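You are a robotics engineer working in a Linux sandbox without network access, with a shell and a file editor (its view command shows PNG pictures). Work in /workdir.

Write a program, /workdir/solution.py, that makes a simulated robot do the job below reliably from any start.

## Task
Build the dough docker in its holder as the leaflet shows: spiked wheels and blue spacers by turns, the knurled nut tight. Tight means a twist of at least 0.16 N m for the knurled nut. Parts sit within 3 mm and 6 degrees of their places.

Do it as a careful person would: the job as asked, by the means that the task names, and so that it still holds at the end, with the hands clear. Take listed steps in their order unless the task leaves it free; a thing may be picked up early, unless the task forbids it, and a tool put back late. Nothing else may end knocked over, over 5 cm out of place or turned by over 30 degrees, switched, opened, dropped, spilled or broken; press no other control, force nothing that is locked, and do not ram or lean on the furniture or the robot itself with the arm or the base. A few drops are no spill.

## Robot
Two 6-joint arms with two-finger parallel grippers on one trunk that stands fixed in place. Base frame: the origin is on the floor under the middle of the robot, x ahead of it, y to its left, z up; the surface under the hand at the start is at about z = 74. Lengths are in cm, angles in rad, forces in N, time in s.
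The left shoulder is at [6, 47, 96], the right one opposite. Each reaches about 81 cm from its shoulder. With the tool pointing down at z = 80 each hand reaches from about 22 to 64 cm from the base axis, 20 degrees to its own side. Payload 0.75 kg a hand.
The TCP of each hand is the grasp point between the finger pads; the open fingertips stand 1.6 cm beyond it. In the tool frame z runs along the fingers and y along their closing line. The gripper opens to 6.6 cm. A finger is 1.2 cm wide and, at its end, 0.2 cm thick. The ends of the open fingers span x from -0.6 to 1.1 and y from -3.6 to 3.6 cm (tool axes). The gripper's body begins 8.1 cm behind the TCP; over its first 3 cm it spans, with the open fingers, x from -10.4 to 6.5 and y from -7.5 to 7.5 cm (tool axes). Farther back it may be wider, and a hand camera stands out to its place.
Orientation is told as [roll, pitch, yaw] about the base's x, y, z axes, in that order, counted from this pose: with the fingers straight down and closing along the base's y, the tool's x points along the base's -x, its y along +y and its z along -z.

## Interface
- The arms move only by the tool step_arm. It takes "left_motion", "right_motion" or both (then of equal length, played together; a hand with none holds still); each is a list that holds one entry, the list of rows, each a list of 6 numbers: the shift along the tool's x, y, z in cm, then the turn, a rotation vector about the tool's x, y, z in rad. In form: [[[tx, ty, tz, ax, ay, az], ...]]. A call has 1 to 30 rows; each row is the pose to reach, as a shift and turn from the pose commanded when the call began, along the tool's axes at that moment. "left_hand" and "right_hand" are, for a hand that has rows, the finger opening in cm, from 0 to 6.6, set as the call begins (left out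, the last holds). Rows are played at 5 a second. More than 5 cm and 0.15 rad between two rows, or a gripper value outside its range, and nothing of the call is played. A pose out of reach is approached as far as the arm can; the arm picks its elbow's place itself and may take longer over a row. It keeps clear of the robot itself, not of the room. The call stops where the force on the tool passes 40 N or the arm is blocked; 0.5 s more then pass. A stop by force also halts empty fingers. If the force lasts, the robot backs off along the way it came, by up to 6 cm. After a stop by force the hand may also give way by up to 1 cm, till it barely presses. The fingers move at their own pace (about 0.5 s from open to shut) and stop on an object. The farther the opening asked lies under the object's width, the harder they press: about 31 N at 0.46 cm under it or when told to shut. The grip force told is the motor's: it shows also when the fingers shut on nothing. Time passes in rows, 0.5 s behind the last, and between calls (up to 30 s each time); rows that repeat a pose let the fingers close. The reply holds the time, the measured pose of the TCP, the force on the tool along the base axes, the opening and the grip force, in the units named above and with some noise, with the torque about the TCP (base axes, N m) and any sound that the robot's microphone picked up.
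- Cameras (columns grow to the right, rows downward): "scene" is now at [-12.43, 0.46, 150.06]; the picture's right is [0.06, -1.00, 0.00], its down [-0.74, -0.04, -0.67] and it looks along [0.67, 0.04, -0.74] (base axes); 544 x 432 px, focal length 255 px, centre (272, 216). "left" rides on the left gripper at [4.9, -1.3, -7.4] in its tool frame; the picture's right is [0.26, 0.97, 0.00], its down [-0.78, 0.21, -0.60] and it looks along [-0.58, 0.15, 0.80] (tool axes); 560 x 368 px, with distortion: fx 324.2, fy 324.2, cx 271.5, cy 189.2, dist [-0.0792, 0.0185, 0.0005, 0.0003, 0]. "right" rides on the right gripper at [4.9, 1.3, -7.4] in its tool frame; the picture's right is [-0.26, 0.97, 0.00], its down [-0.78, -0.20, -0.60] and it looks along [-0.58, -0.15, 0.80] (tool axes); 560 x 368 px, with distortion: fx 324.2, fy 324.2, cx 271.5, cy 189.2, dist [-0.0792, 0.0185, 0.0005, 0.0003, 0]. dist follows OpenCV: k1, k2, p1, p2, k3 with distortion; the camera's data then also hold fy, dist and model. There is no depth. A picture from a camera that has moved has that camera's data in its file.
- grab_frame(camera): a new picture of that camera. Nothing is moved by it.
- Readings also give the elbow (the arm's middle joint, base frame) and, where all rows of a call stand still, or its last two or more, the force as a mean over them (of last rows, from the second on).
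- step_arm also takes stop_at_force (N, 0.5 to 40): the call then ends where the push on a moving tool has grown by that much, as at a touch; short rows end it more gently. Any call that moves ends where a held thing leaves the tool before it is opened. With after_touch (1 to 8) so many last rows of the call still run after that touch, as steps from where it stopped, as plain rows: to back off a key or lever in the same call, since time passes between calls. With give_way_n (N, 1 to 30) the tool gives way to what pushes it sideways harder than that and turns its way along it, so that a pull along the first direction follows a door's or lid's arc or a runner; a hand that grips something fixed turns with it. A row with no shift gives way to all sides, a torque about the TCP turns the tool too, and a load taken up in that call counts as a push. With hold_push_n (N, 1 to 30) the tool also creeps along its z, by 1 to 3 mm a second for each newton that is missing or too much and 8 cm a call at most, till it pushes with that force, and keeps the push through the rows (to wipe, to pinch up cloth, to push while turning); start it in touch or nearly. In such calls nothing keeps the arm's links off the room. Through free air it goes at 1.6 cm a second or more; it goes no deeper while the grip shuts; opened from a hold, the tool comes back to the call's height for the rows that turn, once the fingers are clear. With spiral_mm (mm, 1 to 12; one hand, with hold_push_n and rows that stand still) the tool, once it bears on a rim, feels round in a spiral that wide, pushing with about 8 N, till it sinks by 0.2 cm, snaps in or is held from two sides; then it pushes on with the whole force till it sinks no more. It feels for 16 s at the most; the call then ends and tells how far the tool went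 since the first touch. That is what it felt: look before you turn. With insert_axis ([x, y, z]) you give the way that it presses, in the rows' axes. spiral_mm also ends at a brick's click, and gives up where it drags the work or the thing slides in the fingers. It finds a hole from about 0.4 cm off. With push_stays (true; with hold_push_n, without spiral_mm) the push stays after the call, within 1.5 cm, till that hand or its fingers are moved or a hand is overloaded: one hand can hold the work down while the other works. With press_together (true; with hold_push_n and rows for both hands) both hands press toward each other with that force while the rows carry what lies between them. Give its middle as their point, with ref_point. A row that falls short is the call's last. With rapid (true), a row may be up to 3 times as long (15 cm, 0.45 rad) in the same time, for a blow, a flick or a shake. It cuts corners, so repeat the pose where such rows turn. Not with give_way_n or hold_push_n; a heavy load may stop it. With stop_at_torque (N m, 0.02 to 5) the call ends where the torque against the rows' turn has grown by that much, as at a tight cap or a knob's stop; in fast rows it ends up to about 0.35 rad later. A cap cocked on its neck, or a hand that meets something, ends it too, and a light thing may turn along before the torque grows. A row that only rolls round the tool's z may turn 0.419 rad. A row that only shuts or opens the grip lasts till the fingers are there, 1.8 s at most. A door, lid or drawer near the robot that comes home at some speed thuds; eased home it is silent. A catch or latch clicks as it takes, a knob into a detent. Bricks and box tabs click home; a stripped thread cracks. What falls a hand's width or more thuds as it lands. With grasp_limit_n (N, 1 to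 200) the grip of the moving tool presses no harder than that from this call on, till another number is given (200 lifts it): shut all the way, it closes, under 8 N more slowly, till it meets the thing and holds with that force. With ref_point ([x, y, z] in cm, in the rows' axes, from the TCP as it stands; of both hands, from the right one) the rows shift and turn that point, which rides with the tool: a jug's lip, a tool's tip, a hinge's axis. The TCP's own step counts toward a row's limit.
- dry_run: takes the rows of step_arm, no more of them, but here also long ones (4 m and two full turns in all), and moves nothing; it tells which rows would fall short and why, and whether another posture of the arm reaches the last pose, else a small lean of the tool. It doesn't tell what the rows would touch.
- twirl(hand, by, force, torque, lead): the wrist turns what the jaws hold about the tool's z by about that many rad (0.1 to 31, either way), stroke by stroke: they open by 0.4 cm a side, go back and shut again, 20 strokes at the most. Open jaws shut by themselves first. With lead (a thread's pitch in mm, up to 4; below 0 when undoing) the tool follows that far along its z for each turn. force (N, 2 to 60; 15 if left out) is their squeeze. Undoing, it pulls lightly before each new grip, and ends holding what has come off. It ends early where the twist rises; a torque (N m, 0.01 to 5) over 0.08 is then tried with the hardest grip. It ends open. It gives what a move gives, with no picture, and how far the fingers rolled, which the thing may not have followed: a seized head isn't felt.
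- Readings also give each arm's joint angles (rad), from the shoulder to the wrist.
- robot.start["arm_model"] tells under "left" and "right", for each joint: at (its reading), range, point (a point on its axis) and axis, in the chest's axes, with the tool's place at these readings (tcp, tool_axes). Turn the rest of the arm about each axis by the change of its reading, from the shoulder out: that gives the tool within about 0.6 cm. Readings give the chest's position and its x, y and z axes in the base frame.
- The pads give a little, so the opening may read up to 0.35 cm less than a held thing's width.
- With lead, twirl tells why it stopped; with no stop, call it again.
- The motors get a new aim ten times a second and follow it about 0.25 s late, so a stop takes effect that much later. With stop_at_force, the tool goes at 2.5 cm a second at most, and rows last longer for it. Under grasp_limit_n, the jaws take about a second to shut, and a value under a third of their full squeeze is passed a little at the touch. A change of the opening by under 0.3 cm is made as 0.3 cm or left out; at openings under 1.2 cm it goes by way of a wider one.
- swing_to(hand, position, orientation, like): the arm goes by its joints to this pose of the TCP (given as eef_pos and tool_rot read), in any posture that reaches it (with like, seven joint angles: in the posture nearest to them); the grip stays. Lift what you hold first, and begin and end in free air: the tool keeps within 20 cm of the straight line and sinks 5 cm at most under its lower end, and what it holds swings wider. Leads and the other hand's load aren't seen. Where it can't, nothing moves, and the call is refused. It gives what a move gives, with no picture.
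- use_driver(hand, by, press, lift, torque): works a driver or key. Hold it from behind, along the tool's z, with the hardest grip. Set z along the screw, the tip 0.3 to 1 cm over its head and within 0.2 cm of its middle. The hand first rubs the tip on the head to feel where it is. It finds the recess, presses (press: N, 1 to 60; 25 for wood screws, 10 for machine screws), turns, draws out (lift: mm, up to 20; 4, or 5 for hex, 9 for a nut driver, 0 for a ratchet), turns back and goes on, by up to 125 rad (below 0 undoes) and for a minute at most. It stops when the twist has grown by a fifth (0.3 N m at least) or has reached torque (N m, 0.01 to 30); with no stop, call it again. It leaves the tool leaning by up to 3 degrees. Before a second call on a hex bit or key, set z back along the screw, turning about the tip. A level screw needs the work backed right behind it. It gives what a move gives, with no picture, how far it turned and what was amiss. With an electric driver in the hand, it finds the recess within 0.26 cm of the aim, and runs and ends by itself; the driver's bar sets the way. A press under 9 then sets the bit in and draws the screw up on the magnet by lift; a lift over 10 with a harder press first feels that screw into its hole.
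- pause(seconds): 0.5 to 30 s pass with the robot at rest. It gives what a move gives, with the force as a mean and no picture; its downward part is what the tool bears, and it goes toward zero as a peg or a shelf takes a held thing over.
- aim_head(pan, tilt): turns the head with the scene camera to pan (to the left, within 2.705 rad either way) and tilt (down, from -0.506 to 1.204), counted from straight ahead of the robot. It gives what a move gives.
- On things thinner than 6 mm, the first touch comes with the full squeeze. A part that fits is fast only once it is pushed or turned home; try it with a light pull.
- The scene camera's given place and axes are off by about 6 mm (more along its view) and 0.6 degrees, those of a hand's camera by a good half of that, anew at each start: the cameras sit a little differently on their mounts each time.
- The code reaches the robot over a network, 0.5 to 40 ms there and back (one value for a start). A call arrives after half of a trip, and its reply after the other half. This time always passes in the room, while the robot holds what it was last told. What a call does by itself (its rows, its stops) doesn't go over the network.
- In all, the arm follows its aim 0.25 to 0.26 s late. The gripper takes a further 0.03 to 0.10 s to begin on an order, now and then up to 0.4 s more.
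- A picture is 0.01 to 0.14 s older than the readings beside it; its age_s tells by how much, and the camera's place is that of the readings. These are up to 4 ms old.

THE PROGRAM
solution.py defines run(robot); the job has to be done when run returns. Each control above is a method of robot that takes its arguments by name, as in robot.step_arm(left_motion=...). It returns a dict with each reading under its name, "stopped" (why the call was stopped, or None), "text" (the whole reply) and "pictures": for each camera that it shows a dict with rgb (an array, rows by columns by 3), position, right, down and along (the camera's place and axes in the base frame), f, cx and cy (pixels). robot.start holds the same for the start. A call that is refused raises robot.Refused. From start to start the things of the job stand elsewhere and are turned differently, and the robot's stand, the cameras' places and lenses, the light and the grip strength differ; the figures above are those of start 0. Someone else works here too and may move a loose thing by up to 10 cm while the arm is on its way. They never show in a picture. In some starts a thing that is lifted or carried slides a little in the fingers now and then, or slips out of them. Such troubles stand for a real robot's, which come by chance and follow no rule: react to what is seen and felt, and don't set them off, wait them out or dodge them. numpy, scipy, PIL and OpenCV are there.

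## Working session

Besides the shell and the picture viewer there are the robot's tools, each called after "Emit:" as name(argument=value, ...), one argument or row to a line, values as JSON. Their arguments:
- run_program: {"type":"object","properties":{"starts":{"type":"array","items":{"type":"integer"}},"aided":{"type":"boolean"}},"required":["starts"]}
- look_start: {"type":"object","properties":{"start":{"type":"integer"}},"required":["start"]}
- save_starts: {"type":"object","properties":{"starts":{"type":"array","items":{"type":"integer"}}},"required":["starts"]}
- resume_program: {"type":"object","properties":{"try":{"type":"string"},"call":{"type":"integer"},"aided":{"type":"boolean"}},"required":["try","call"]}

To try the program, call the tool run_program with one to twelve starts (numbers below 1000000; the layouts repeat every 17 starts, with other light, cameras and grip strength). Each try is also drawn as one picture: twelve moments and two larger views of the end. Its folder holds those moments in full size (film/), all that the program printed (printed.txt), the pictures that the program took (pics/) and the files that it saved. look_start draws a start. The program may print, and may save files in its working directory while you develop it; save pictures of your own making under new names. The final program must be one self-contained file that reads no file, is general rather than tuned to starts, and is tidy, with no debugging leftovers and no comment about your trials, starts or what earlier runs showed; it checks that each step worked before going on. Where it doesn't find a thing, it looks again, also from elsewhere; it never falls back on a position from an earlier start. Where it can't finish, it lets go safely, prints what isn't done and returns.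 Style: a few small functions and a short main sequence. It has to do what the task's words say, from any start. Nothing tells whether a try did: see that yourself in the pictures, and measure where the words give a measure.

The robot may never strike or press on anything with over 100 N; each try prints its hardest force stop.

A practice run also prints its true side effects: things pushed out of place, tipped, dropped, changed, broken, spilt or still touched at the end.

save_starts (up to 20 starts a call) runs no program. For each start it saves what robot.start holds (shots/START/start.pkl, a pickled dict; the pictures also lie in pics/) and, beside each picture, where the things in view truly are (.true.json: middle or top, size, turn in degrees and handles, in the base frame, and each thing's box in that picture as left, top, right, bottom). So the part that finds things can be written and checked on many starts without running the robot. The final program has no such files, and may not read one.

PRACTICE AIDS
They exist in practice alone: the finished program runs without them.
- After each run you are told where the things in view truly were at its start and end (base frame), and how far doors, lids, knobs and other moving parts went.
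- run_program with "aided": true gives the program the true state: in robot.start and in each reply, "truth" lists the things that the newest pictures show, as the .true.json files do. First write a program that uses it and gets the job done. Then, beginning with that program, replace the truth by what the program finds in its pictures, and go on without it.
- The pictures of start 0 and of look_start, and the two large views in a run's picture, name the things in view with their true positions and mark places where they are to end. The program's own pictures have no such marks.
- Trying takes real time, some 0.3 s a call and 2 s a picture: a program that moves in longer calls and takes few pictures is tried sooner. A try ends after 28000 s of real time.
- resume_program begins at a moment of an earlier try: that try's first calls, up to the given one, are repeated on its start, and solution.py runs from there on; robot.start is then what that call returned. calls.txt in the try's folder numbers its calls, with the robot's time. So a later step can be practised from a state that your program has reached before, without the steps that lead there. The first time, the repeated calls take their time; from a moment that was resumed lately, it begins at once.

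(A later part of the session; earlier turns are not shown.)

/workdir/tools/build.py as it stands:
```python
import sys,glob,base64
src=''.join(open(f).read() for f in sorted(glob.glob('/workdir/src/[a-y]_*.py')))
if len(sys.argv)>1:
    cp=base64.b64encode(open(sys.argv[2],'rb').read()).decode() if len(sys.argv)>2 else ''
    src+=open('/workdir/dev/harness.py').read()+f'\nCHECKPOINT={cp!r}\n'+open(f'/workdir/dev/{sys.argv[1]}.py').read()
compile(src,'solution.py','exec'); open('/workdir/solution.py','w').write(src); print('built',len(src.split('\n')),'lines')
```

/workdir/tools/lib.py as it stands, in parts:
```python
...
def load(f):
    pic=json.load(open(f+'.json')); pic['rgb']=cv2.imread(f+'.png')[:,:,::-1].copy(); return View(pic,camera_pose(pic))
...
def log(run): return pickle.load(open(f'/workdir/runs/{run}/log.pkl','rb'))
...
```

View /workdir/runs/034_start2/film.png

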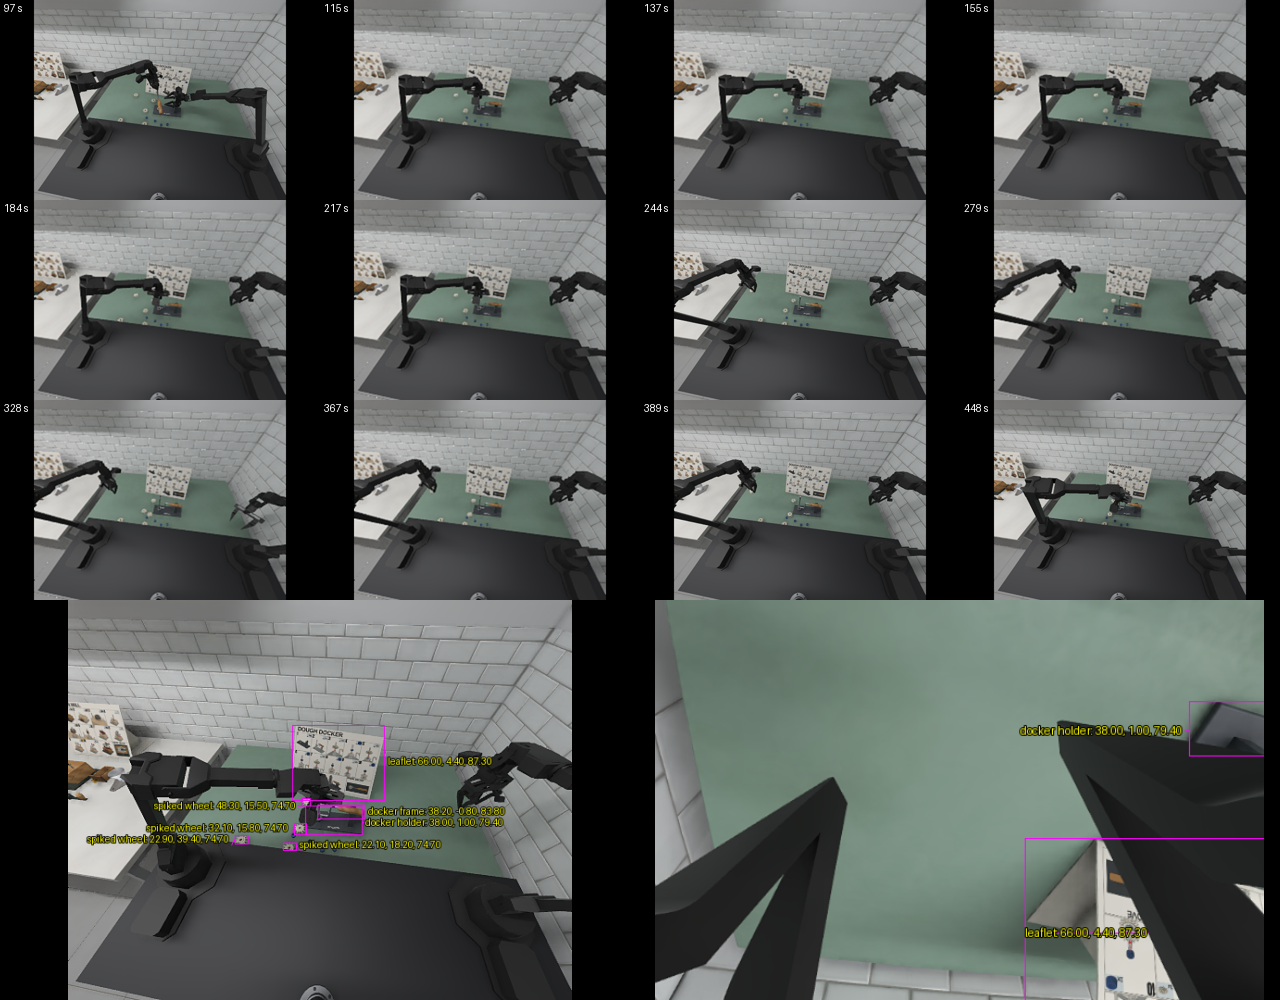

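```bash
cd /workdir; cat tools/lib.py tools/see.py; ls runs/034_start2/pics | head -80; python3 - <<'E'
import pickle
L=pickle.load(open('runs/034_start2/log.pkl','rb'))
last=None
for e in L:
    if e[0]=='call':
        t=[(x['centre'],x['yaw'],x['tilt']) for x in e[4].get('truth',[]) if 'frame' in x['name']]
        if t and t!=last: print(e[1],e[2],t); last=t
E
tail -30 runs/033_start2/printed.txt
```

```text
import sys,json,glob,pickle,time; sys.path.insert(0,'/workdir/tools')
exec(''.join(open(f).read() for f in sorted(glob.glob('/workdir/src/[a-y]_*.py'))))
from vis0 import tile
np.set_printoptions(precision=3,suppress=True,linewidth=170)
def load(f):
    pic=json.load(open(f+'.json')); pic['rgb']=cv2.imread(f+'.png')[:,:,::-1].copy(); return View(pic,camera_pose(pic))
def show(v,solids,pose,sc=3,span=2,pad=15,im=None,crop=True):
    if im is None: im=cv2.resize(v.picture['rgb'][:,:,::-1],None,fx=sc,fy=sc,interpolation=cv2.INTER_CUBIC)
    f=v.edges(solids,pose,span)
    if not f: return im
    P,px,n,g=f; u=v.project(P)
    for a,b,k in zip(u,px,g):
        cv2.circle(im,tuple(map(int,np.round(((a+.5)*sc-.5)*16))),12,(0,0,255) if k and norm(a-b)<1.2 else (0,255,255),-1,cv2.LINE_AA,4)
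    if not crop: return im
    lo=np.maximum(u.min(0)-pad,0).astype(int)*sc; hi=(u.max(0)+pad).astype(int)*sc
    return im[lo[1]:hi[1],lo[0]:hi[0]]
class Fake:
    def __init__(s,start): s.start=start
def start(s): return pickle.load(open(f'/workdir/shots/{s}/start.pkl','rb'))
def things(s):
    th={}
    for f in glob.glob(f'/workdir/shots/{s}/pics/*.true.json'):
        for t in json.load(open(f))['things']: th[(t['name'],tuple(t['centre']))]=t
    return list(th.values())
import zlib,os
def log(run): return pickle.load(open(f'/workdir/runs/{run}/log.pkl','rb'))
def looks(run,only=None):
    out={}; L=[e for e in log(run) if e[0]=='look']
    for side in ('left','right'):
        E=[e for e in L if e[2]==side]; F=sorted(glob.glob(f'/workdir/runs/{run}/pics/*_{side}.png'),key=lambda f:int(f.split('/')[-1].split('_')[0]))
        for e,f in zip(E,F[len(F)-len(E):]):
            _,n,side,joints,opening,pose,tcp,pic,truth=e
            if only is not None and n not in only: continue
            v=View(dict(pic,rgb=cv2.imread(f)[:,:,::-1].copy()),pose); v.hide(finger_solids(opening),tcp)
            v.side,v.joints,v.tcp,v.truth,v.opening,v.n,v.file=side,joints,tcp,truth,opening,n,f; out[n]=v
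    return dict(sorted(out.items()))
def label(im,s): 
    im=np.ascontiguousarray(im); cv2.putText(im,str(s),(3,13),0,.45,(0,0,0),3); cv2.putText(im,str(s),(3,13),0,.45,(255,255,255),1); return im
def bundle(views,model,m,msig,poses,spread,spans=(10,6,4,3,2,2),extra=None):
    m0=np.array(m,float); m=m0.copy(); N=len(m); X=np.zeros((len(views),6))
    for span in spans:
        obs=[]
        S=model(m); dS=[model(m+1e-3*e) for e in np.eye(N)]
        C=np.vstack([s.corners for s in S]); dC=np.array([np.vstack([s.corners for s in d])-C for d in dS])/1e-3
        for v,p,x in zip(views,poses,X):
            T=p@moved(x); rows=[]
            for k,s in enumerate(S):
                if s.edge is None: continue
                only=[t if j==k else t._replace(edge=None) for j,t in enumerate(S)]
                f=v.edges(only,T,span)
                if not f: continue
                P,px,n,g=f; P=apply(inverse(T),P[g])
                if not len(P): continue
                # point on segment between two corners
                c=s.corners; off=sum(len(t.corners) for t in S[:k]); loc=apply(inverse(v.pose)@T,c); h=cv2.convexHull((loc[:,:2]/loc[:,2:]*324).astype(np.float32),returnPoints=False)[:,0]; h2=np.roll(h,-1)
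                d=c[h2]-c[h]; t=np.clip(((P[:,None]-c[h])*d).sum(2)/((d*d).sum(1)+1e-12),0,1); e=norm(c[h]+t[...,None]*d-P[:,None],axis=2).argmin(1); t=t[np.arange(len(P)),e][:,None]
                rows.append((P,dC[:,off+h[e]]*(1-t)+dC[:,off+h2[e]]*t,px[g],n[g]))
            obs.append((np.vstack([r[0] for r in rows]),np.concatenate([r[1] for r in rows],1),np.vstack([r[2] for r in rows]),np.vstack([r[3] for r in rows])))
        mm=m.copy()
        def res(z):
            r=[]
            for v,p,x,(P,dP,px,n) in zip(views,poses,z[N:].reshape(-1,6),obs):
                r.append(((v.project(apply(p@moved(x),P+np.tensordot(z[:N]-mm,dP,1)))-px)*n).sum(1))
            return np.concatenate(r)
        z=np.r_[m,X.ravel()]; pr=1/np.r_[msig,np.tile(spread,len(views))]**2; z0=np.r_[m0,X.ravel()*0]
        for it in range(4):
            r=res(z); J=np.array([res(z+1e-5*e)-r for e in np.eye(len(z))])/1e-5; W=J/(1+(r/(span/3))**2)**2
            Cv=inverse(W@J.T+np.diag(pr)); z=z-Cv@(W@r+pr*(z-z0))
        m=z[:N]; X=z[N:].reshape(-1,6); print(span,round(float(np.median(abs(res(z)))),2),m)
    print('sd',np.sqrt(np.diag(Cv))[:N]*.5)
    return m,[p@moved(x) for p,x in zip(poses,X)]
def checkpoint(run,n):
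    if 'restore' not in globals():
        h=open('/workdir/dev/harness.py').read(); exec(h.replace('View.fit=fit_logged','').replace('Arm.look=look_logged','').replace('def run(robot)','def run_(robot)').replace('precision=2','precision=3'),globals())
    return restore(None,open(f'/workdir/runs/{run}/cp_{n}.bin','rb').read())
# see.py run [first last] [caller filter] : best fit per picture and caller
import sys
exec(open('/workdir/tools/lib.py').read())
run=sys.argv[1]; lo,hi=int(sys.argv[2]),int(sys.argv[3]); who=sys.argv[4].split(',') if len(sys.argv)>4 and sys.argv[4] else None; sc=float(sys.argv[5]) if len(sys.argv)>5 else 1; cols=int(sys.argv[6]) if len(sys.argv)>6 else 3
L=log(run); V=looks(run,range(lo,hi+1)); ims=[]
for n,v in V.items():
    im=cv2.resize(v.picture['rgb'][:,:,::-1],None,fx=sc,fy=sc,interpolation=cv2.INTER_CUBIC); best={}
    for e in L:
        if e[0]=='fit' and e[1]==n and (who is None or e[9] in who):
            key=(e[9],len(e[5]),tuple(np.round(e[7][:2,3]/6)) if e[9]=='note' else 0)
            if key not in best or e[8]>=best[key][8]: best[key]=e
    txt=[]
    for key,e in best.items():
        v.pose=e[3]; v.hidden=np.frombuffer(zlib.decompress(e[4]),np.uint8).reshape(v.hidden.shape)
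        if key[0]!='note' or e[8]>.3: show(v,[Solid(*s) for s in e[5]],e[7],sc,im=im,crop=False)
        if key[0]!='note': txt.append(f'{key[0][:9]} {e[8]:.2f}')
    ims.append(label(im[::-1,::-1],f'{n} {v.side} '+' '.join(txt)))
cv2.imwrite('/workdir/v/a.png',tile(ims,cols))
218_left.json
218_left.png
221_left.json
221_left.png
228_left.json
228_left.png
230_left.json
230_left.png
233_scene.json
233_scene.png
235_right.json
235_right.png
239_right.json
239_right.png
241_scene.json
241_scene.png
243_right.json
243_right.png
245_right.json
245_right.png
251_scene.json
251_scene.png
253_left.json
253_left.png
255_left.json
255_left.png
259_right.json
259_right.png
261_right.json
261_right.png
264_left.json
264_left.png
268_right.json
268_right.png
271_left.json
271_left.png
274_right.json
274_right.png
278_left.json
278_left.png
280_left.json
280_left.png
287_left.json
287_left.png
289_left.json
289_left.png
292_scene.json
292_scene.png
294_right.json
294_right.png
297_left.json
297_left.png
299_left.json
299_left.png
302_scene.json
302_scene.png
304_right.json
304_right.png
306_right.json
306_right.png
308_scene.json
308_scene.png
310_right.json
310_right.png
312_right.json
312_right.png
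320_left.json
320_left.png
328_left.json
328_left.png
330_left.json
330_left.png
188 step_arm [([38.2, -0.8, 83.8], -93.0, 9)]
[147 189s]   sight_frame {4: 0.83, 8: 0.8} [ 0.03  0.07  1.98  0.13  0.06 -0.11] lean 0.21 seat [38.88  8.94 91.1 ] ([38.0, -0.5, 85.2], -90.0, 0) None
[148 190s]     sink 0.69 [ 0.15 -0.21  0.69] [-0.2, 1.0, 5.0] ([38.1, -0.7, 84.7], -90.0, 1)
[149 190s]   sight_frame {4: 0.84, 8: 0.84} [ 0.44  0.32  1.17  1.13 -0.6  -0.29] lean 0.2 seat [38.9   8.94 91.13] ([38.1, -0.7, 84.7], -90.0, 1) None
[151 192s]   sight_frame {4: 0.77, 8: 0.87} [-0.24 -0.16  3.51 -0.7   0.52  0.03] lean 0.21 seat [38.9   8.96 91.09] ([38.0, -0.3, 86.7], -90.0, 1) None
[153 194s]   sight_frame {4: 0.76, 8: 0.84} [ 0.16  0.23  2.39  0.25 -0.48 -0.23] lean 0.2 seat [38.89  8.94 91.14] ([38.2, -0.5, 85.7], -90.0, 1) None
[155 196s]   sight_frame {4: 0.82, 8: 0.8} [-0.08  0.05  2.02  0.14  0.08  0.26] lean 0.21 seat [38.91  8.96 91.08] ([38.1, -0.4, 85.2], -90.0, 0) None
[156 198s]     sink 0.04 [ 0.02 -0.01  0.04] [0.2, -0.3, -1.0] ([38.0, -0.4, 83.9], -90.0, 0)
[157 199s]     sink 0.13 [-0.   -0.03  0.13] [1.3, -0.9, -1.3] ([38.0, -0.4, 83.4], -90.0, 0)
[158 199s]   sight_frame {4: 0.85, 8: 0.78} [ 0.02 -0.06  0.07 -0.17 -0.27  0.08] lean 0.21 seat [38.91  8.92 91.18] ([38.0, -0.4, 83.4], -90.0, 0) None
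[158 199s] == in
[161 201s]   sight_frame {4: 0.78, 8: 0.84} [ 0.01  0.38  3.86  0.45  0.33 -0.62] lean 0.19 seat [38.94  8.93 91.21] ([38.2, -0.5, 87.2], -91.0, 1) None
[163 203s]   sight_frame {4: 0.74, 8: 0.88} [ 0.37  0.33  2.76  0.59 -0.57 -0.34] lean 0.2 seat [38.95  8.93 91.17] ([38.2, -0.7, 86.2], -90.0, 1) None
[165 205s]   sight_frame {4: 0.81, 8: 0.82} [ 0.05  0.    2.05 -0.19 -0.17  0.24] lean 0.2 seat [38.89  8.93 91.12] ([38.1, -0.5, 85.4], -90.0, 0) None
[166 206s]     sink 0.03 [0.   0.01 0.03] [0.3, -0.4, -0.8] ([38.0, -0.4, 84.0], -90.0, 0)
[167 207s]     sink 0.06 [-0.    0.    0.06] [-0.2, -0.6, -0.7] ([38.0, -0.4, 83.4], -90.0, 0)
[168 207s]   sight_frame {4: 0.87, 8: 0.79} [-0.06 -0.03  0.18 -0.2   0.32 -0.24] lean 0.19 seat [38.87  8.92 91.13] ([38.0, -0.4, 83.4], -90.0, 0) None
[168 207s] == in
[169 209s] == mark bring_holder
[171 210s]   sight_frame {4: 0.81, 8: 0.88} [-0.29  0.7   3.88  0.    0.91 -1.05] lean 0.18 seat [38.68  8.95 91.26] ([38.4, -0.3, 87.2], -90.0, 1) None
[173 212s]   sight_frame {4: 0.81, 8: 0.81} [ 0.16 -0.01  3.73  0.3  -0.33  0.27] lean 0.18 seat [38.9   8.98 91.11] ([38.0, -0.6, 87.0], -90.0, 0) None
[175 214s]   sight_frame {4: 0.82, 8: 0.81} [ 0.26  0.1   2.3   1.02 -0.7  -0.03] lean 0.17 seat [38.9   8.95 91.09] ([38.0, -0.5, 85.8], -90.0, 1) None
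[177 215s]   sight_frame {4: 0.84, 8: 0.88} [-0.28 -0.36  1.83 -1.29  0.53  0.43] lean 0.18 seat [38.92  8.98 91.11] ([37.9, -0.2, 85.0], -90.0, 1) None
[179 217s]   sight_frame {4: 0.75, 8: 0.8} [ 0.02  0.19  1.8   0.   -0.16 -0.07] lean 0.18 seat [38.87  8.93 91.13] ([38.2, -0.4, 85.1], -90.0, 0) None
[181 219s]   sight_frame {4: 0.82, 8: 0.81} [ 0.02 -0.01  2.08 -0.22 -0.21 -0.02] lean 0.19 seat [38.88  8.95 91.09] ([38.0, -0.4, 85.3], -90.0, 0) None
[182 220s]     sink 0.41 [-0.03 -0.1   0.41] [0.5, -0.7, -0.5] ([37.9, -0.6, 84.3], -90.0, 0)
[183 221s]     sink 0.45 [-0.02 -0.04  0.45] [0.1, -0.5, -0.6] ([38.0, -0.5, 83.8], -90.0, 0)
[184 221s]   sight_frame {4: 0.86, 8: 0.77} [ 0.05  0.03  0.46  0.29 -0.01  0.13] lean 0.19 seat [38.89  8.94 91.16] ([38.0, -0.5, 83.8], -90.0, 0) None
[187 225s]   sight_frame {4: 0.92, 8: 0.86} [-0.01  0.02 -0.17  0.04  0.39 -0.13] lean 0.2 seat [38.93  8.96 91.17] ([38.0, -0.5, 83.2], -90.0, 0) None
[187 225s] == mark frame in
[187 225s] end; real 320 cpu 42
```

```bash
cd /workdir; python3 tools/build.py all
```

```text
built 1672 lines
```

Emit:
run_program(
  starts=[2,7,1,11],
  aided=true,
)

```text
start 2: the program ran to its end; ended at 365 s after 259 calls; force stops 0; side effects: dk frame is still touched; picture: runs/035_start2/film.png
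truly, at the start (base frame, cm): docker holder middle [38.0, 1.0, 79.4], turned -90.0 degrees; docker frame middle [38.9, -25.7, 75.3], turned -72.0 degrees; spiked wheel middle [22.1, 18.2, 74.7], turned -170.0 degrees; spiked wheel middle [22.9, 39.4, 74.7], turned 151.0 degrees; spiked wheel middle [35.4, 20.7, 74.7], turned 63.0 degrees; spiked wheel middle [53.1, 35.1, 74.7], turned -101.0 degrees; spiked wheel middle [48.3, 15.5, 74.7], turned -60.0 degrees; leaflet middle [66.0, 4.4, 87.3], turned -98.0 degrees
truly, at the end (base frame, cm): docker holder middle [38.0, 1.0, 79.4], turned -90.0 degrees; docker frame middle [37.7, -0.6, 86.4], turned -89.0 degrees; spiked wheel middle [22.1, 18.2, 74.7], turned -170.0 degrees; spiked wheel middle [22.9, 39.4, 74.7], turned 151.0 degrees; spiked wheel middle [35.4, 20.7, 74.7], turned 63.0 degrees; spiked wheel middle [53.1, 35.1, 74.7], turned -101.0 degrees; spiked wheel middle [48.3, 15.5, 74.7], turned -60.0 degrees; leaflet middle [66.0, 4.4, 87.3], turned -98.0 degrees
[243 351s]   sight_frame {4: 0.86, 8: 0.67} [ 0.04  0.18  2.39  0.52 -0.35 -0.42] lean 0.25 seat [38.73  8.7  90.98] ([37.8, -0.6, 85.6], -91.0, 12) None
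[245 352s]   sight_frame {4: 0.87, 8: 0.69} [-0.06  0.08  2.45 -0.12 -0.13  0.83] lean 0.25 seat [38.71  8.69 91.02] ([38.0, -0.6, 85.6], -90.0, 12) None
[247 354s]   sight_frame {4: 0.87, 8: 0.72} [ 0.02  0.15  2.38 -0.18 -0.22  0.64] lean 0.24 seat [38.74  8.7  91.03] ([38.0, -0.7, 85.6], -90.0, 13) None
[249 356s]   sight_frame {4: 0.87, 8: 0.67} [ 0.1   0.28  2.31 -0.46 -0.16  0.94] lean 0.23 seat [38.73  8.71 91.02] ([38.2, -0.7, 85.5], -90.0, 14) None
[251 357s]   sight_frame {4: 0.86, 8: 0.69} [ 0.08  0.18  2.32 -0.   -0.87  2.46] lean 0.22 seat [38.73  8.73 91.01] ([38.3, -0.6, 85.6], -88.0, 13) None
[253 359s]   sight_frame {4: 0.86, 8: 0.68} [-0.2   0.09  2.67  3.36  1.23  5.99] lean 0.29 seat [38.73  8.7  91.01] ([38.4, -0.8, 85.4], -85.0, 9) None
[255 361s]   sight_frame {4: 0.9, 8: 0.76} [-0.53 -0.15  3.01  0.74  1.66 -0.07] lean 0.32 seat [38.71  8.75 90.94] ([37.5, -0.5, 85.6], -90.0, 12) None
[257 362s]   sight_frame {4: 0.94, 8: 0.7} [ 0.18  0.17  3.36  0.66 -0.23 -0.29] lean 0.33 seat [38.72  8.71 91.02] ([37.8, -1.0, 86.3], -90.0, 14) None
[259 365s] SETBACK the frame's foot did not go into the socket @ attempt>set_frame>insert
Traceback (most recent call last):
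  File "solution.py", line 1501, in attempt
    step(bench)
    ~~~~^^^^^^^
  File "solution.py", line 1332, in set_frame
    insert(bench, taker)
    ~~~~~~^^^^^^^^^^^^^^
  File "solution.py", line 1315, in insert
    raise Unfinished("the frame's foot did not go into the socket")
<run_path>.Unfinished: the frame's foot did not go into the socket

During handling of the above exception, another exception occurred:

Traceback (most recent call last):
  File "solution.py", line 1665, in run
    DEV['bench']=b; experiment(b)
                    ~~~~~~~~~~^^^
  File "solution.py", line 1671, in experiment
    def experiment(b): steps(b)
                       ~~~~~^^^
  File "solution.py", line 1659, in steps
    attempt(b,step); mark(b,name,step=k+1)
    ~~~~~~~^^^^^^^^
  File "solution.py", line 1505, in attempt
    print("Setback:", trouble)
    ~~~~~^^^^^^^^^^^^^^^^^^^^^
  File "solution.py", line 1654, in pr
    if DEV['setbacks']>=DEV.get('limit',5): raise KeyError('too many setbacks')
                                            ^^^^^^^^^^^^^^^^^^^^^^^^^^^^^^^^^^^
KeyError: 'too many setbacks'
[259 365s] end; real 878 cpu 82

start 7: the program ran to its end; ended at 665 s after 394 calls; force stops 0; side effects: none; picture: runs/035_start7/film.png
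truly, at the start (base frame, cm): docker holder middle [44.3, -0.9, 79.4], turned -94.0 degrees; docker frame middle [35.9, -29.6, 75.3], turned -98.0 degrees; spiked wheel middle [35.3, 24.8, 74.7], turned -51.0 degrees; spiked wheel middle [30.1, 39.7, 74.7], turned 137.0 degrees; spiked wheel middle [45.5, 23.0, 74.7], turned 105.0 degrees; spiked wheel middle [50.8, 39.4, 74.7], turned 121.0 degrees; wheel spacer middle [33.8, -4.6, 74.5], turned -170.0 degrees; spiked wheel middle [55.3, 9.4, 74.7], turned -102.0 degrees; knurled nut middle [30.3, 0.8, 74.7], turned 18.0 degrees
truly, at the end (base frame, cm): docker holder middle [44.3, -0.9, 79.4], turned -94.0 degrees; docker frame middle [44.2, -2.5, 83.2], turned -95.0 degrees; spiked wheel middle [45.1, 6.4, 84.1], turned -152.0 degrees; spiked wheel middle [45.2, 6.4, 86.4], turned -2.0 degrees; spiked wheel middle [45.0, 6.5, 81.7], turned 58.0 degrees; spiked wheel middle [44.9, 6.5, 79.3], turned 57.0 degrees; spiked wheel middle [45.3, 6.5, 88.8], turned -91.0 degrees; knurled nut middle [45.3, 6.4, 90.5], turned 28.0 degrees
5, 91.3], 14.0, 0) ([44.2, -2.4, 83.2], -94.0, 0)
[341 576s]   roll True -0.03 [44.71  6.76 93.11] [-2.3, 2.7, -0.4]
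[342 576s]   sight_nut {2: 0.88} [44.74  6.76 90.56] ([44.8, 6.5, 91.3], 14.0, 0) ([44.2, -2.4, 83.2], -94.0, 0)
[344 578s]   shut_on 2.7 2.53 21.7
[345 582s]   roll True 0.07 [44.87  6.7  92.4 ] [-3.4, 2.8, 4.7]
[347 587s]   roll True -0.06 [44.71  6.79 91.26] [2.8, -2.1, 0.4]
[348 587s]   sight_nut {2: 0.89} [44.75  6.75 90.37] ([44.8, 6.5, 91.1], 48.0, 0) ([44.2, -2.4, 83.2], -94.0, 0)
[352 591s]   shut_on 2.7 2.55 22.3
[353 595s]   roll True 0.05 [44.69  6.76 91.97] [0.1, -0.7, -0.8]
[355 600s]   roll True -0.08 [44.78  6.74 92.34] [1.0, -1.7, -1.0]
[356 600s]   sight_nut {2: 0.94} [44.81  6.78 90.3 ] ([44.8, 6.6, 91.0], 80.0, 0) ([44.1, -2.4, 83.2], -94.0, 0)
[357 602s]   shut_on 2.7 2.57 22.2
[358 605s]   roll True 0.06 [44.73  6.76 92.42] [-1.3, 0.8, 0.3]
[360 610s]   roll True -0.04 [44.68  6.77 92.38] [-0.9, 1.2, -0.8]
[361 610s]   sight_nut {2: 0.9} [44.75  6.74 90.2 ] ([44.8, 6.5, 90.9], 112.0, 0) ([44.1, -2.4, 83.2], -94.0, 0)
[362 612s]   shut_on 2.7 2.58 21.7
[363 616s]   roll True 0.1 [44.69  6.7  92.48] [-0.7, 0.4, -0.4]
[365 621s]   roll True -0.04 [44.72  6.62 92.2 ] [2.2, -2.9, 0.1]
[366 621s]   sight_nut {2: 0.87} [44.74  6.75 90.04] ([44.8, 6.5, 90.8], 146.0, 0) ([44.1, -2.4, 83.2], -94.0, 0)
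[367 622s]   shut_on 2.7 2.6 22.3
[368 626s]   roll True 0.09 [44.61  6.75 92.25] [-4.2, 3.3, -3.9]
[370 631s]   roll True 0.0 [44.79  6.63 92.6 ] [2.2, -2.6, 0.4]
[371 631s]   sight_nut {2: 0.85} [44.74  6.83 89.96] ([44.8, 6.6, 90.7], 180.0, 0) ([44.1, -2.3, 83.2], -94.0, 0)
[375 635s]   shut_on 2.7 2.6 21.9
[376 639s]   roll True 0.06 [44.67  6.88 91.91] [-2.2, 0.4, 0.4]
[378 644s]   roll True -0.01 [44.71  6.9  91.96] [-1.6, 1.0, -0.4]
[379 644s]   sight_nut {2: 0.87} [44.73  6.73 89.85] ([44.8, 6.5, 90.6], -147.0, 0) ([44.1, -2.4, 83.2], -94.0, 0)
[380 646s]   shut_on 2.7 2.58 21.9
[381 648s]   !! step_arm stopped in row 12 (left hand): the torque grew by the amount asked; the commanded pose is now the measured one []
[381 648s]   roll False -0.25 [45.2   7.52 91.94] [-1.9, 2.9, 2.2]
[383 652s]   roll True -0.02 [45.06  7.03 91.93] [0.1, -0.2, -0.1]
[384 652s]   sight_nut {2: 0.86} [45.29  6.66 89.75] ([45.3, 6.4, 90.5], 31.0, 2) ([44.3, -2.5, 83.2], -95.0, 2)
[388 657s]   shut_on 2.7 2.53 22.1
[391 660s]   twist_home True 0.065 [-0.04, 0.05, 0.27, 0.29, 0.32]
[393 663s] == mark tighten the nut
[394 666s] end; real 1669 cpu 67

start 1: the program ran to its end; ended at 1087 s after 610 calls; force stops 0; side effects: none; picture: runs/035_start1/film.png
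truly, at the start (base frame, cm): docker holder middle [38.9, -4.6, 79.4], turned 100.0 degrees; docker frame middle [34.9, -36.1, 75.3], turned -81.0 degrees; spiked wheel middle [22.4, 12.5, 74.7], turned -29.0 degrees; wheel spacer middle [28.2, -6.2, 74.5], turned -13.0 degrees; spiked wheel middle [22.5, 23.7, 74.7], turned 83.0 degrees; wheel spacer middle [27.7, 5.2, 74.5], turned -3.0 degrees; spiked wheel middle [35.1, 15.6, 74.7], turned 93.0 degrees; spiked wheel middle [44.0, 35.1, 74.7], turned 46.0 degrees; spiked wheel middle [44.9, 17.5, 74.7], turned 101.0 degrees; knurled nut middle [24.8, -20.4, 74.7], turned -111.0 degrees; leaflet middle [68.6, 8.0, 87.3], turned -97.0 degrees
truly, at the end (base frame, cm): docker holder middle [34.0, 7.8, 79.4], turned 99.0 degrees; docker frame middle [33.8, 9.3, 83.2], turned 99.0 degrees; spiked wheel middle [22.4, 12.5, 74.7], turned -29.0 degrees; spiked wheel middle [35.2, 0.5, 86.4], turned -151.0 degrees; spiked wheel middle [35.2, 0.4, 84.1], turned 0.0 degrees; spiked wheel middle [35.1, 0.4, 79.3], turned 105.0 degrees; spiked wheel middle [35.1, 0.4, 81.7], turned 105.0 degrees; knurled nut middle [24.8, -20.4, 74.7], turned -111.0 degrees
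 0.15 0.11] [0.0, -0.6, 1.0] 
[596 1066s]     sink 0.23 [0.21 0.18 0.23] [0.3, -0.8, 1.1] 
[600 1070s]   tops_stack True 0.53 ([35.2, 0.5, 87.6], 120.0, 0)
[600 1070s] == mark put on spacer 4
[603 1079s]   measure left lean 0.02 wheel [22.07 12.54 74.03] moved 0.2 true ([22.4, 12.5, 74.7], -29.0, 0)
[605 1081s]   !! step_arm None ["left hand out of reach, approached as far as the arm can: row 1 (row 1: the arm would meet the robot's body; short by 1.1 cm and 0.017 rad)"]
[606 1081s]   !! step_arm None ["left hand out of reach, approached as far as the arm can: row 1 (row 1: the arm would meet the robot's body; short by 1.2 cm and 0.017 rad)"]
[607 1082s]   !! step_arm None ["left hand out of reach, approached as far as the arm can: row 1 (row 1: the arm would meet the robot's body; short by 1.0 cm and 0.017 rad)"]
[607 1082s]   land 2.55 [0.02 0.   2.55] [-1.2, 2.0, 1.1]
[610 1087s] SETBACK the fingers did not get hold @ attempt>thread_part>fetch>pick>take>shut_on
Traceback (most recent call last):
  File "solution.py", line 1501, in attempt
    step(bench)
    ~~~~^^^^^^^
  File "solution.py", line 1393, in thread_part
    arm = fetch(bench, kind)
  File "solution.py", line 1363, in fetch
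    return pick(bench, easiest(bench, bench.lying(kind), grips), grips)
  File "solution.py", line 1034, in pick
    take(arm, option.poses[1], option.width)
    ~~~~^^^^^^^^^^^^^^^^^^^^^^^^^^^^^^^^^^^^
  File "solution.py", line 998, in take
    shut_on(arm, width)
    ~~~~~~~^^^^^^^^^^^^
  File "solution.py", line 1600, in g
    r=f(*a,**k)
  File "solution.py", line 991, in shut_on
    raise Unfinished("the fingers did not get hold")
<run_path>.Unfinished: the fingers did not get hold

During handling of the above exception, another exception occurred:

Traceback (most recent call last):
  File "solution.py", line 1665, in run
    DEV['bench']=b; experiment(b)
                    ~~~~~~~~~~^^^
  File "solution.py", line 1671, in experiment
    def experiment(b): steps(b)
                       ~~~~~^^^
  File "solution.py", line 1659, in steps
    attempt(b,step); mark(b,name,step=k+1)
    ~~~~~~~^^^^^^^^
  File "solution.py", line 1505, in attempt
    print("Setback:", trouble)
    ~~~~~^^^^^^^^^^^^^^^^^^^^^
  File "solution.py", line 1654, in pr
    if DEV['setbacks']>=DEV.get('limit',5): raise KeyError('too many setbacks')
                                            ^^^^^^^^^^^^^^^^^^^^^^^^^^^^^^^^^^^
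KeyError: 'too many setbacks'
[610 1087s] end; real 2080 cpu 99

start 11: the program ran to its end; ended at 657 s after 370 calls; force stops 0; side effects: none; picture: runs/035_start11/film.png
truly, at the start (base frame, cm): docker holder middle [51.3, -1.0, 79.4], turned 112.0 degrees; docker frame middle [38.2, -28.3, 75.3], turned -105.0 degrees; spiked wheel middle [32.3, 20.2, 74.7], turned 69.0 degrees; spiked wheel middle [32.7, 35.6, 74.7], turned 2.0 degrees; wheel spacer middle [37.6, 0.9, 74.5], turned 74.0 degrees; spiked wheel middle [52.9, 26.6, 74.7], turned -96.0 degrees; spiked wheel middle [44.8, 43.8, 74.7], turned -95.0 degrees; spiked wheel middle [54.7, 17.8, 74.7], turned -105.0 degrees; knurled nut middle [29.8, -10.0, 74.7], turned -89.0 degrees; leaflet middle [76.8, 5.5, 87.3], turned -94.0 degrees
truly, at the end (base frame, cm): docker holder middle [41.6, 14.6, 79.4], turned 109.0 degrees; docker frame middle [41.1, 16.0, 83.2], turned 109.0 degrees; spiked wheel middle [48.1, 33.9, 74.7], turned 92.0 degrees; spiked wheel middle [32.7, 35.6, 74.7], turned 2.0 degrees; spiked wheel middle [52.9, 26.6, 74.7], turned -96.0 degrees; spiked wheel middle [44.8, 43.8, 74.7], turned -95.0 degrees; spiked wheel middle [54.7, 17.8, 74.7], turned -105.0 degrees; knurled nut middle [29.8, -10.0, 74.7], turned -89.0 degrees; leaflet middle [76.8, 5.5, 87.3], turned -94.0 degrees
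356 641s]   sight_frame {4: 0.79, 8: 0.85} [-0.01  0.1   2.12 -0.04 -0.13  0.5 ] lean 0.08 seat [44.13  7.42 90.83] ([41.1, 16.1, 85.0], 109.0, 0) None
[357 643s]     sink 1.08 [ 0.28 -0.25  1.08] [1.7, -2.0, 8.7] ([41.5, 15.9, 84.6], 109.0, 1)
[358 643s]   sight_frame {4: 0.78, 8: 0.86} [-0.21 -0.35  1.52  0.23  0.24  0.12] lean 0.1 seat [44.    7.17 91.1 ] ([41.5, 15.9, 84.6], 109.0, 1) None
[360 646s]   sight_frame {4: 0.77, 8: 0.89} [-0.41  0.09  2.25 -0.21  1.26  0.44] lean 0.1 seat [44.12  7.33 90.77] ([41.2, 15.8, 84.9], 109.0, 1) None
[362 648s]   sight_frame {4: 0.76, 8: 0.91} [ 0.03 -0.29  2.19 -0.16  0.72 -0.11] lean 0.11 seat [43.97  7.17 91.08] ([41.3, 16.1, 85.3], 109.0, 1) None
[364 650s]   sight_frame {4: 0.78, 8: 0.86} [-0.    0.04  1.99 -0.12  0.14 -0.09] lean 0.11 seat [43.97  7.17 91.04] ([41.1, 15.9, 85.1], 109.0, 0) None
[365 652s]     sink 0.06 [ 0.06 -0.14  0.06] [-0.8, 0.7, -0.3] ([41.1, 15.8, 83.9], 109.0, 1)
[366 653s]     sink 0.56 [ 0.16 -0.16  0.56] [1.1, -2.6, -0.6] ([41.2, 15.8, 83.9], 109.0, 1)
[367 653s]   sight_frame {4: 0.84, 8: 0.83} [-0.03 -0.01  0.61  0.31 -0.67  0.25] lean 0.11 seat [44.    7.16 91.08] ([41.2, 15.8, 83.9], 109.0, 1) None
[370 657s]   sight_frame {4: 0.79, 8: 0.7} [-0.26  1.11  0.23  6.69  0.04 -0.01] lean 0.23 seat [43.93  7.22 91.14] ([41.1, 16.0, 83.2], 109.0, 0) None
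[370 657s] SETBACK the frame does not sit in the holder @ attempt>set_frame
Traceback (most recent call last):
  File "solution.py", line 1501, in attempt
    step(bench)
    ~~~~^^^^^^^
  File "solution.py", line 1336, in set_frame
    raise Unfinished("the frame does not sit in the holder")
<run_path>.Unfinished: the frame does not sit in the holder

During handling of the above exception, another exception occurred:

Traceback (most recent call last):
  File "solution.py", line 1665, in run
    DEV['bench']=b; experiment(b)
                    ~~~~~~~~~~^^^
  File "solution.py", line 1671, in experiment
    def experiment(b): steps(b)
                       ~~~~~^^^
  File "solution.py", line 1659, in steps
    attempt(b,step); mark(b,name,step=k+1)
    ~~~~~~~^^^^^^^^
  File "solution.py", line 1505, in attempt
    print("Setback:", trouble)
    ~~~~~^^^^^^^^^^^^^^^^^^^^^
  File "solution.py", line 1654, in pr
    if DEV['setbacks']>=DEV.get('limit',5): raise KeyError('too many setbacks')
                                            ^^^^^^^^^^^^^^^^^^^^^^^^^^^^^^^^^^^
KeyError: 'too many setbacks'
[370 657s] end; real 1420 cpu 172
```

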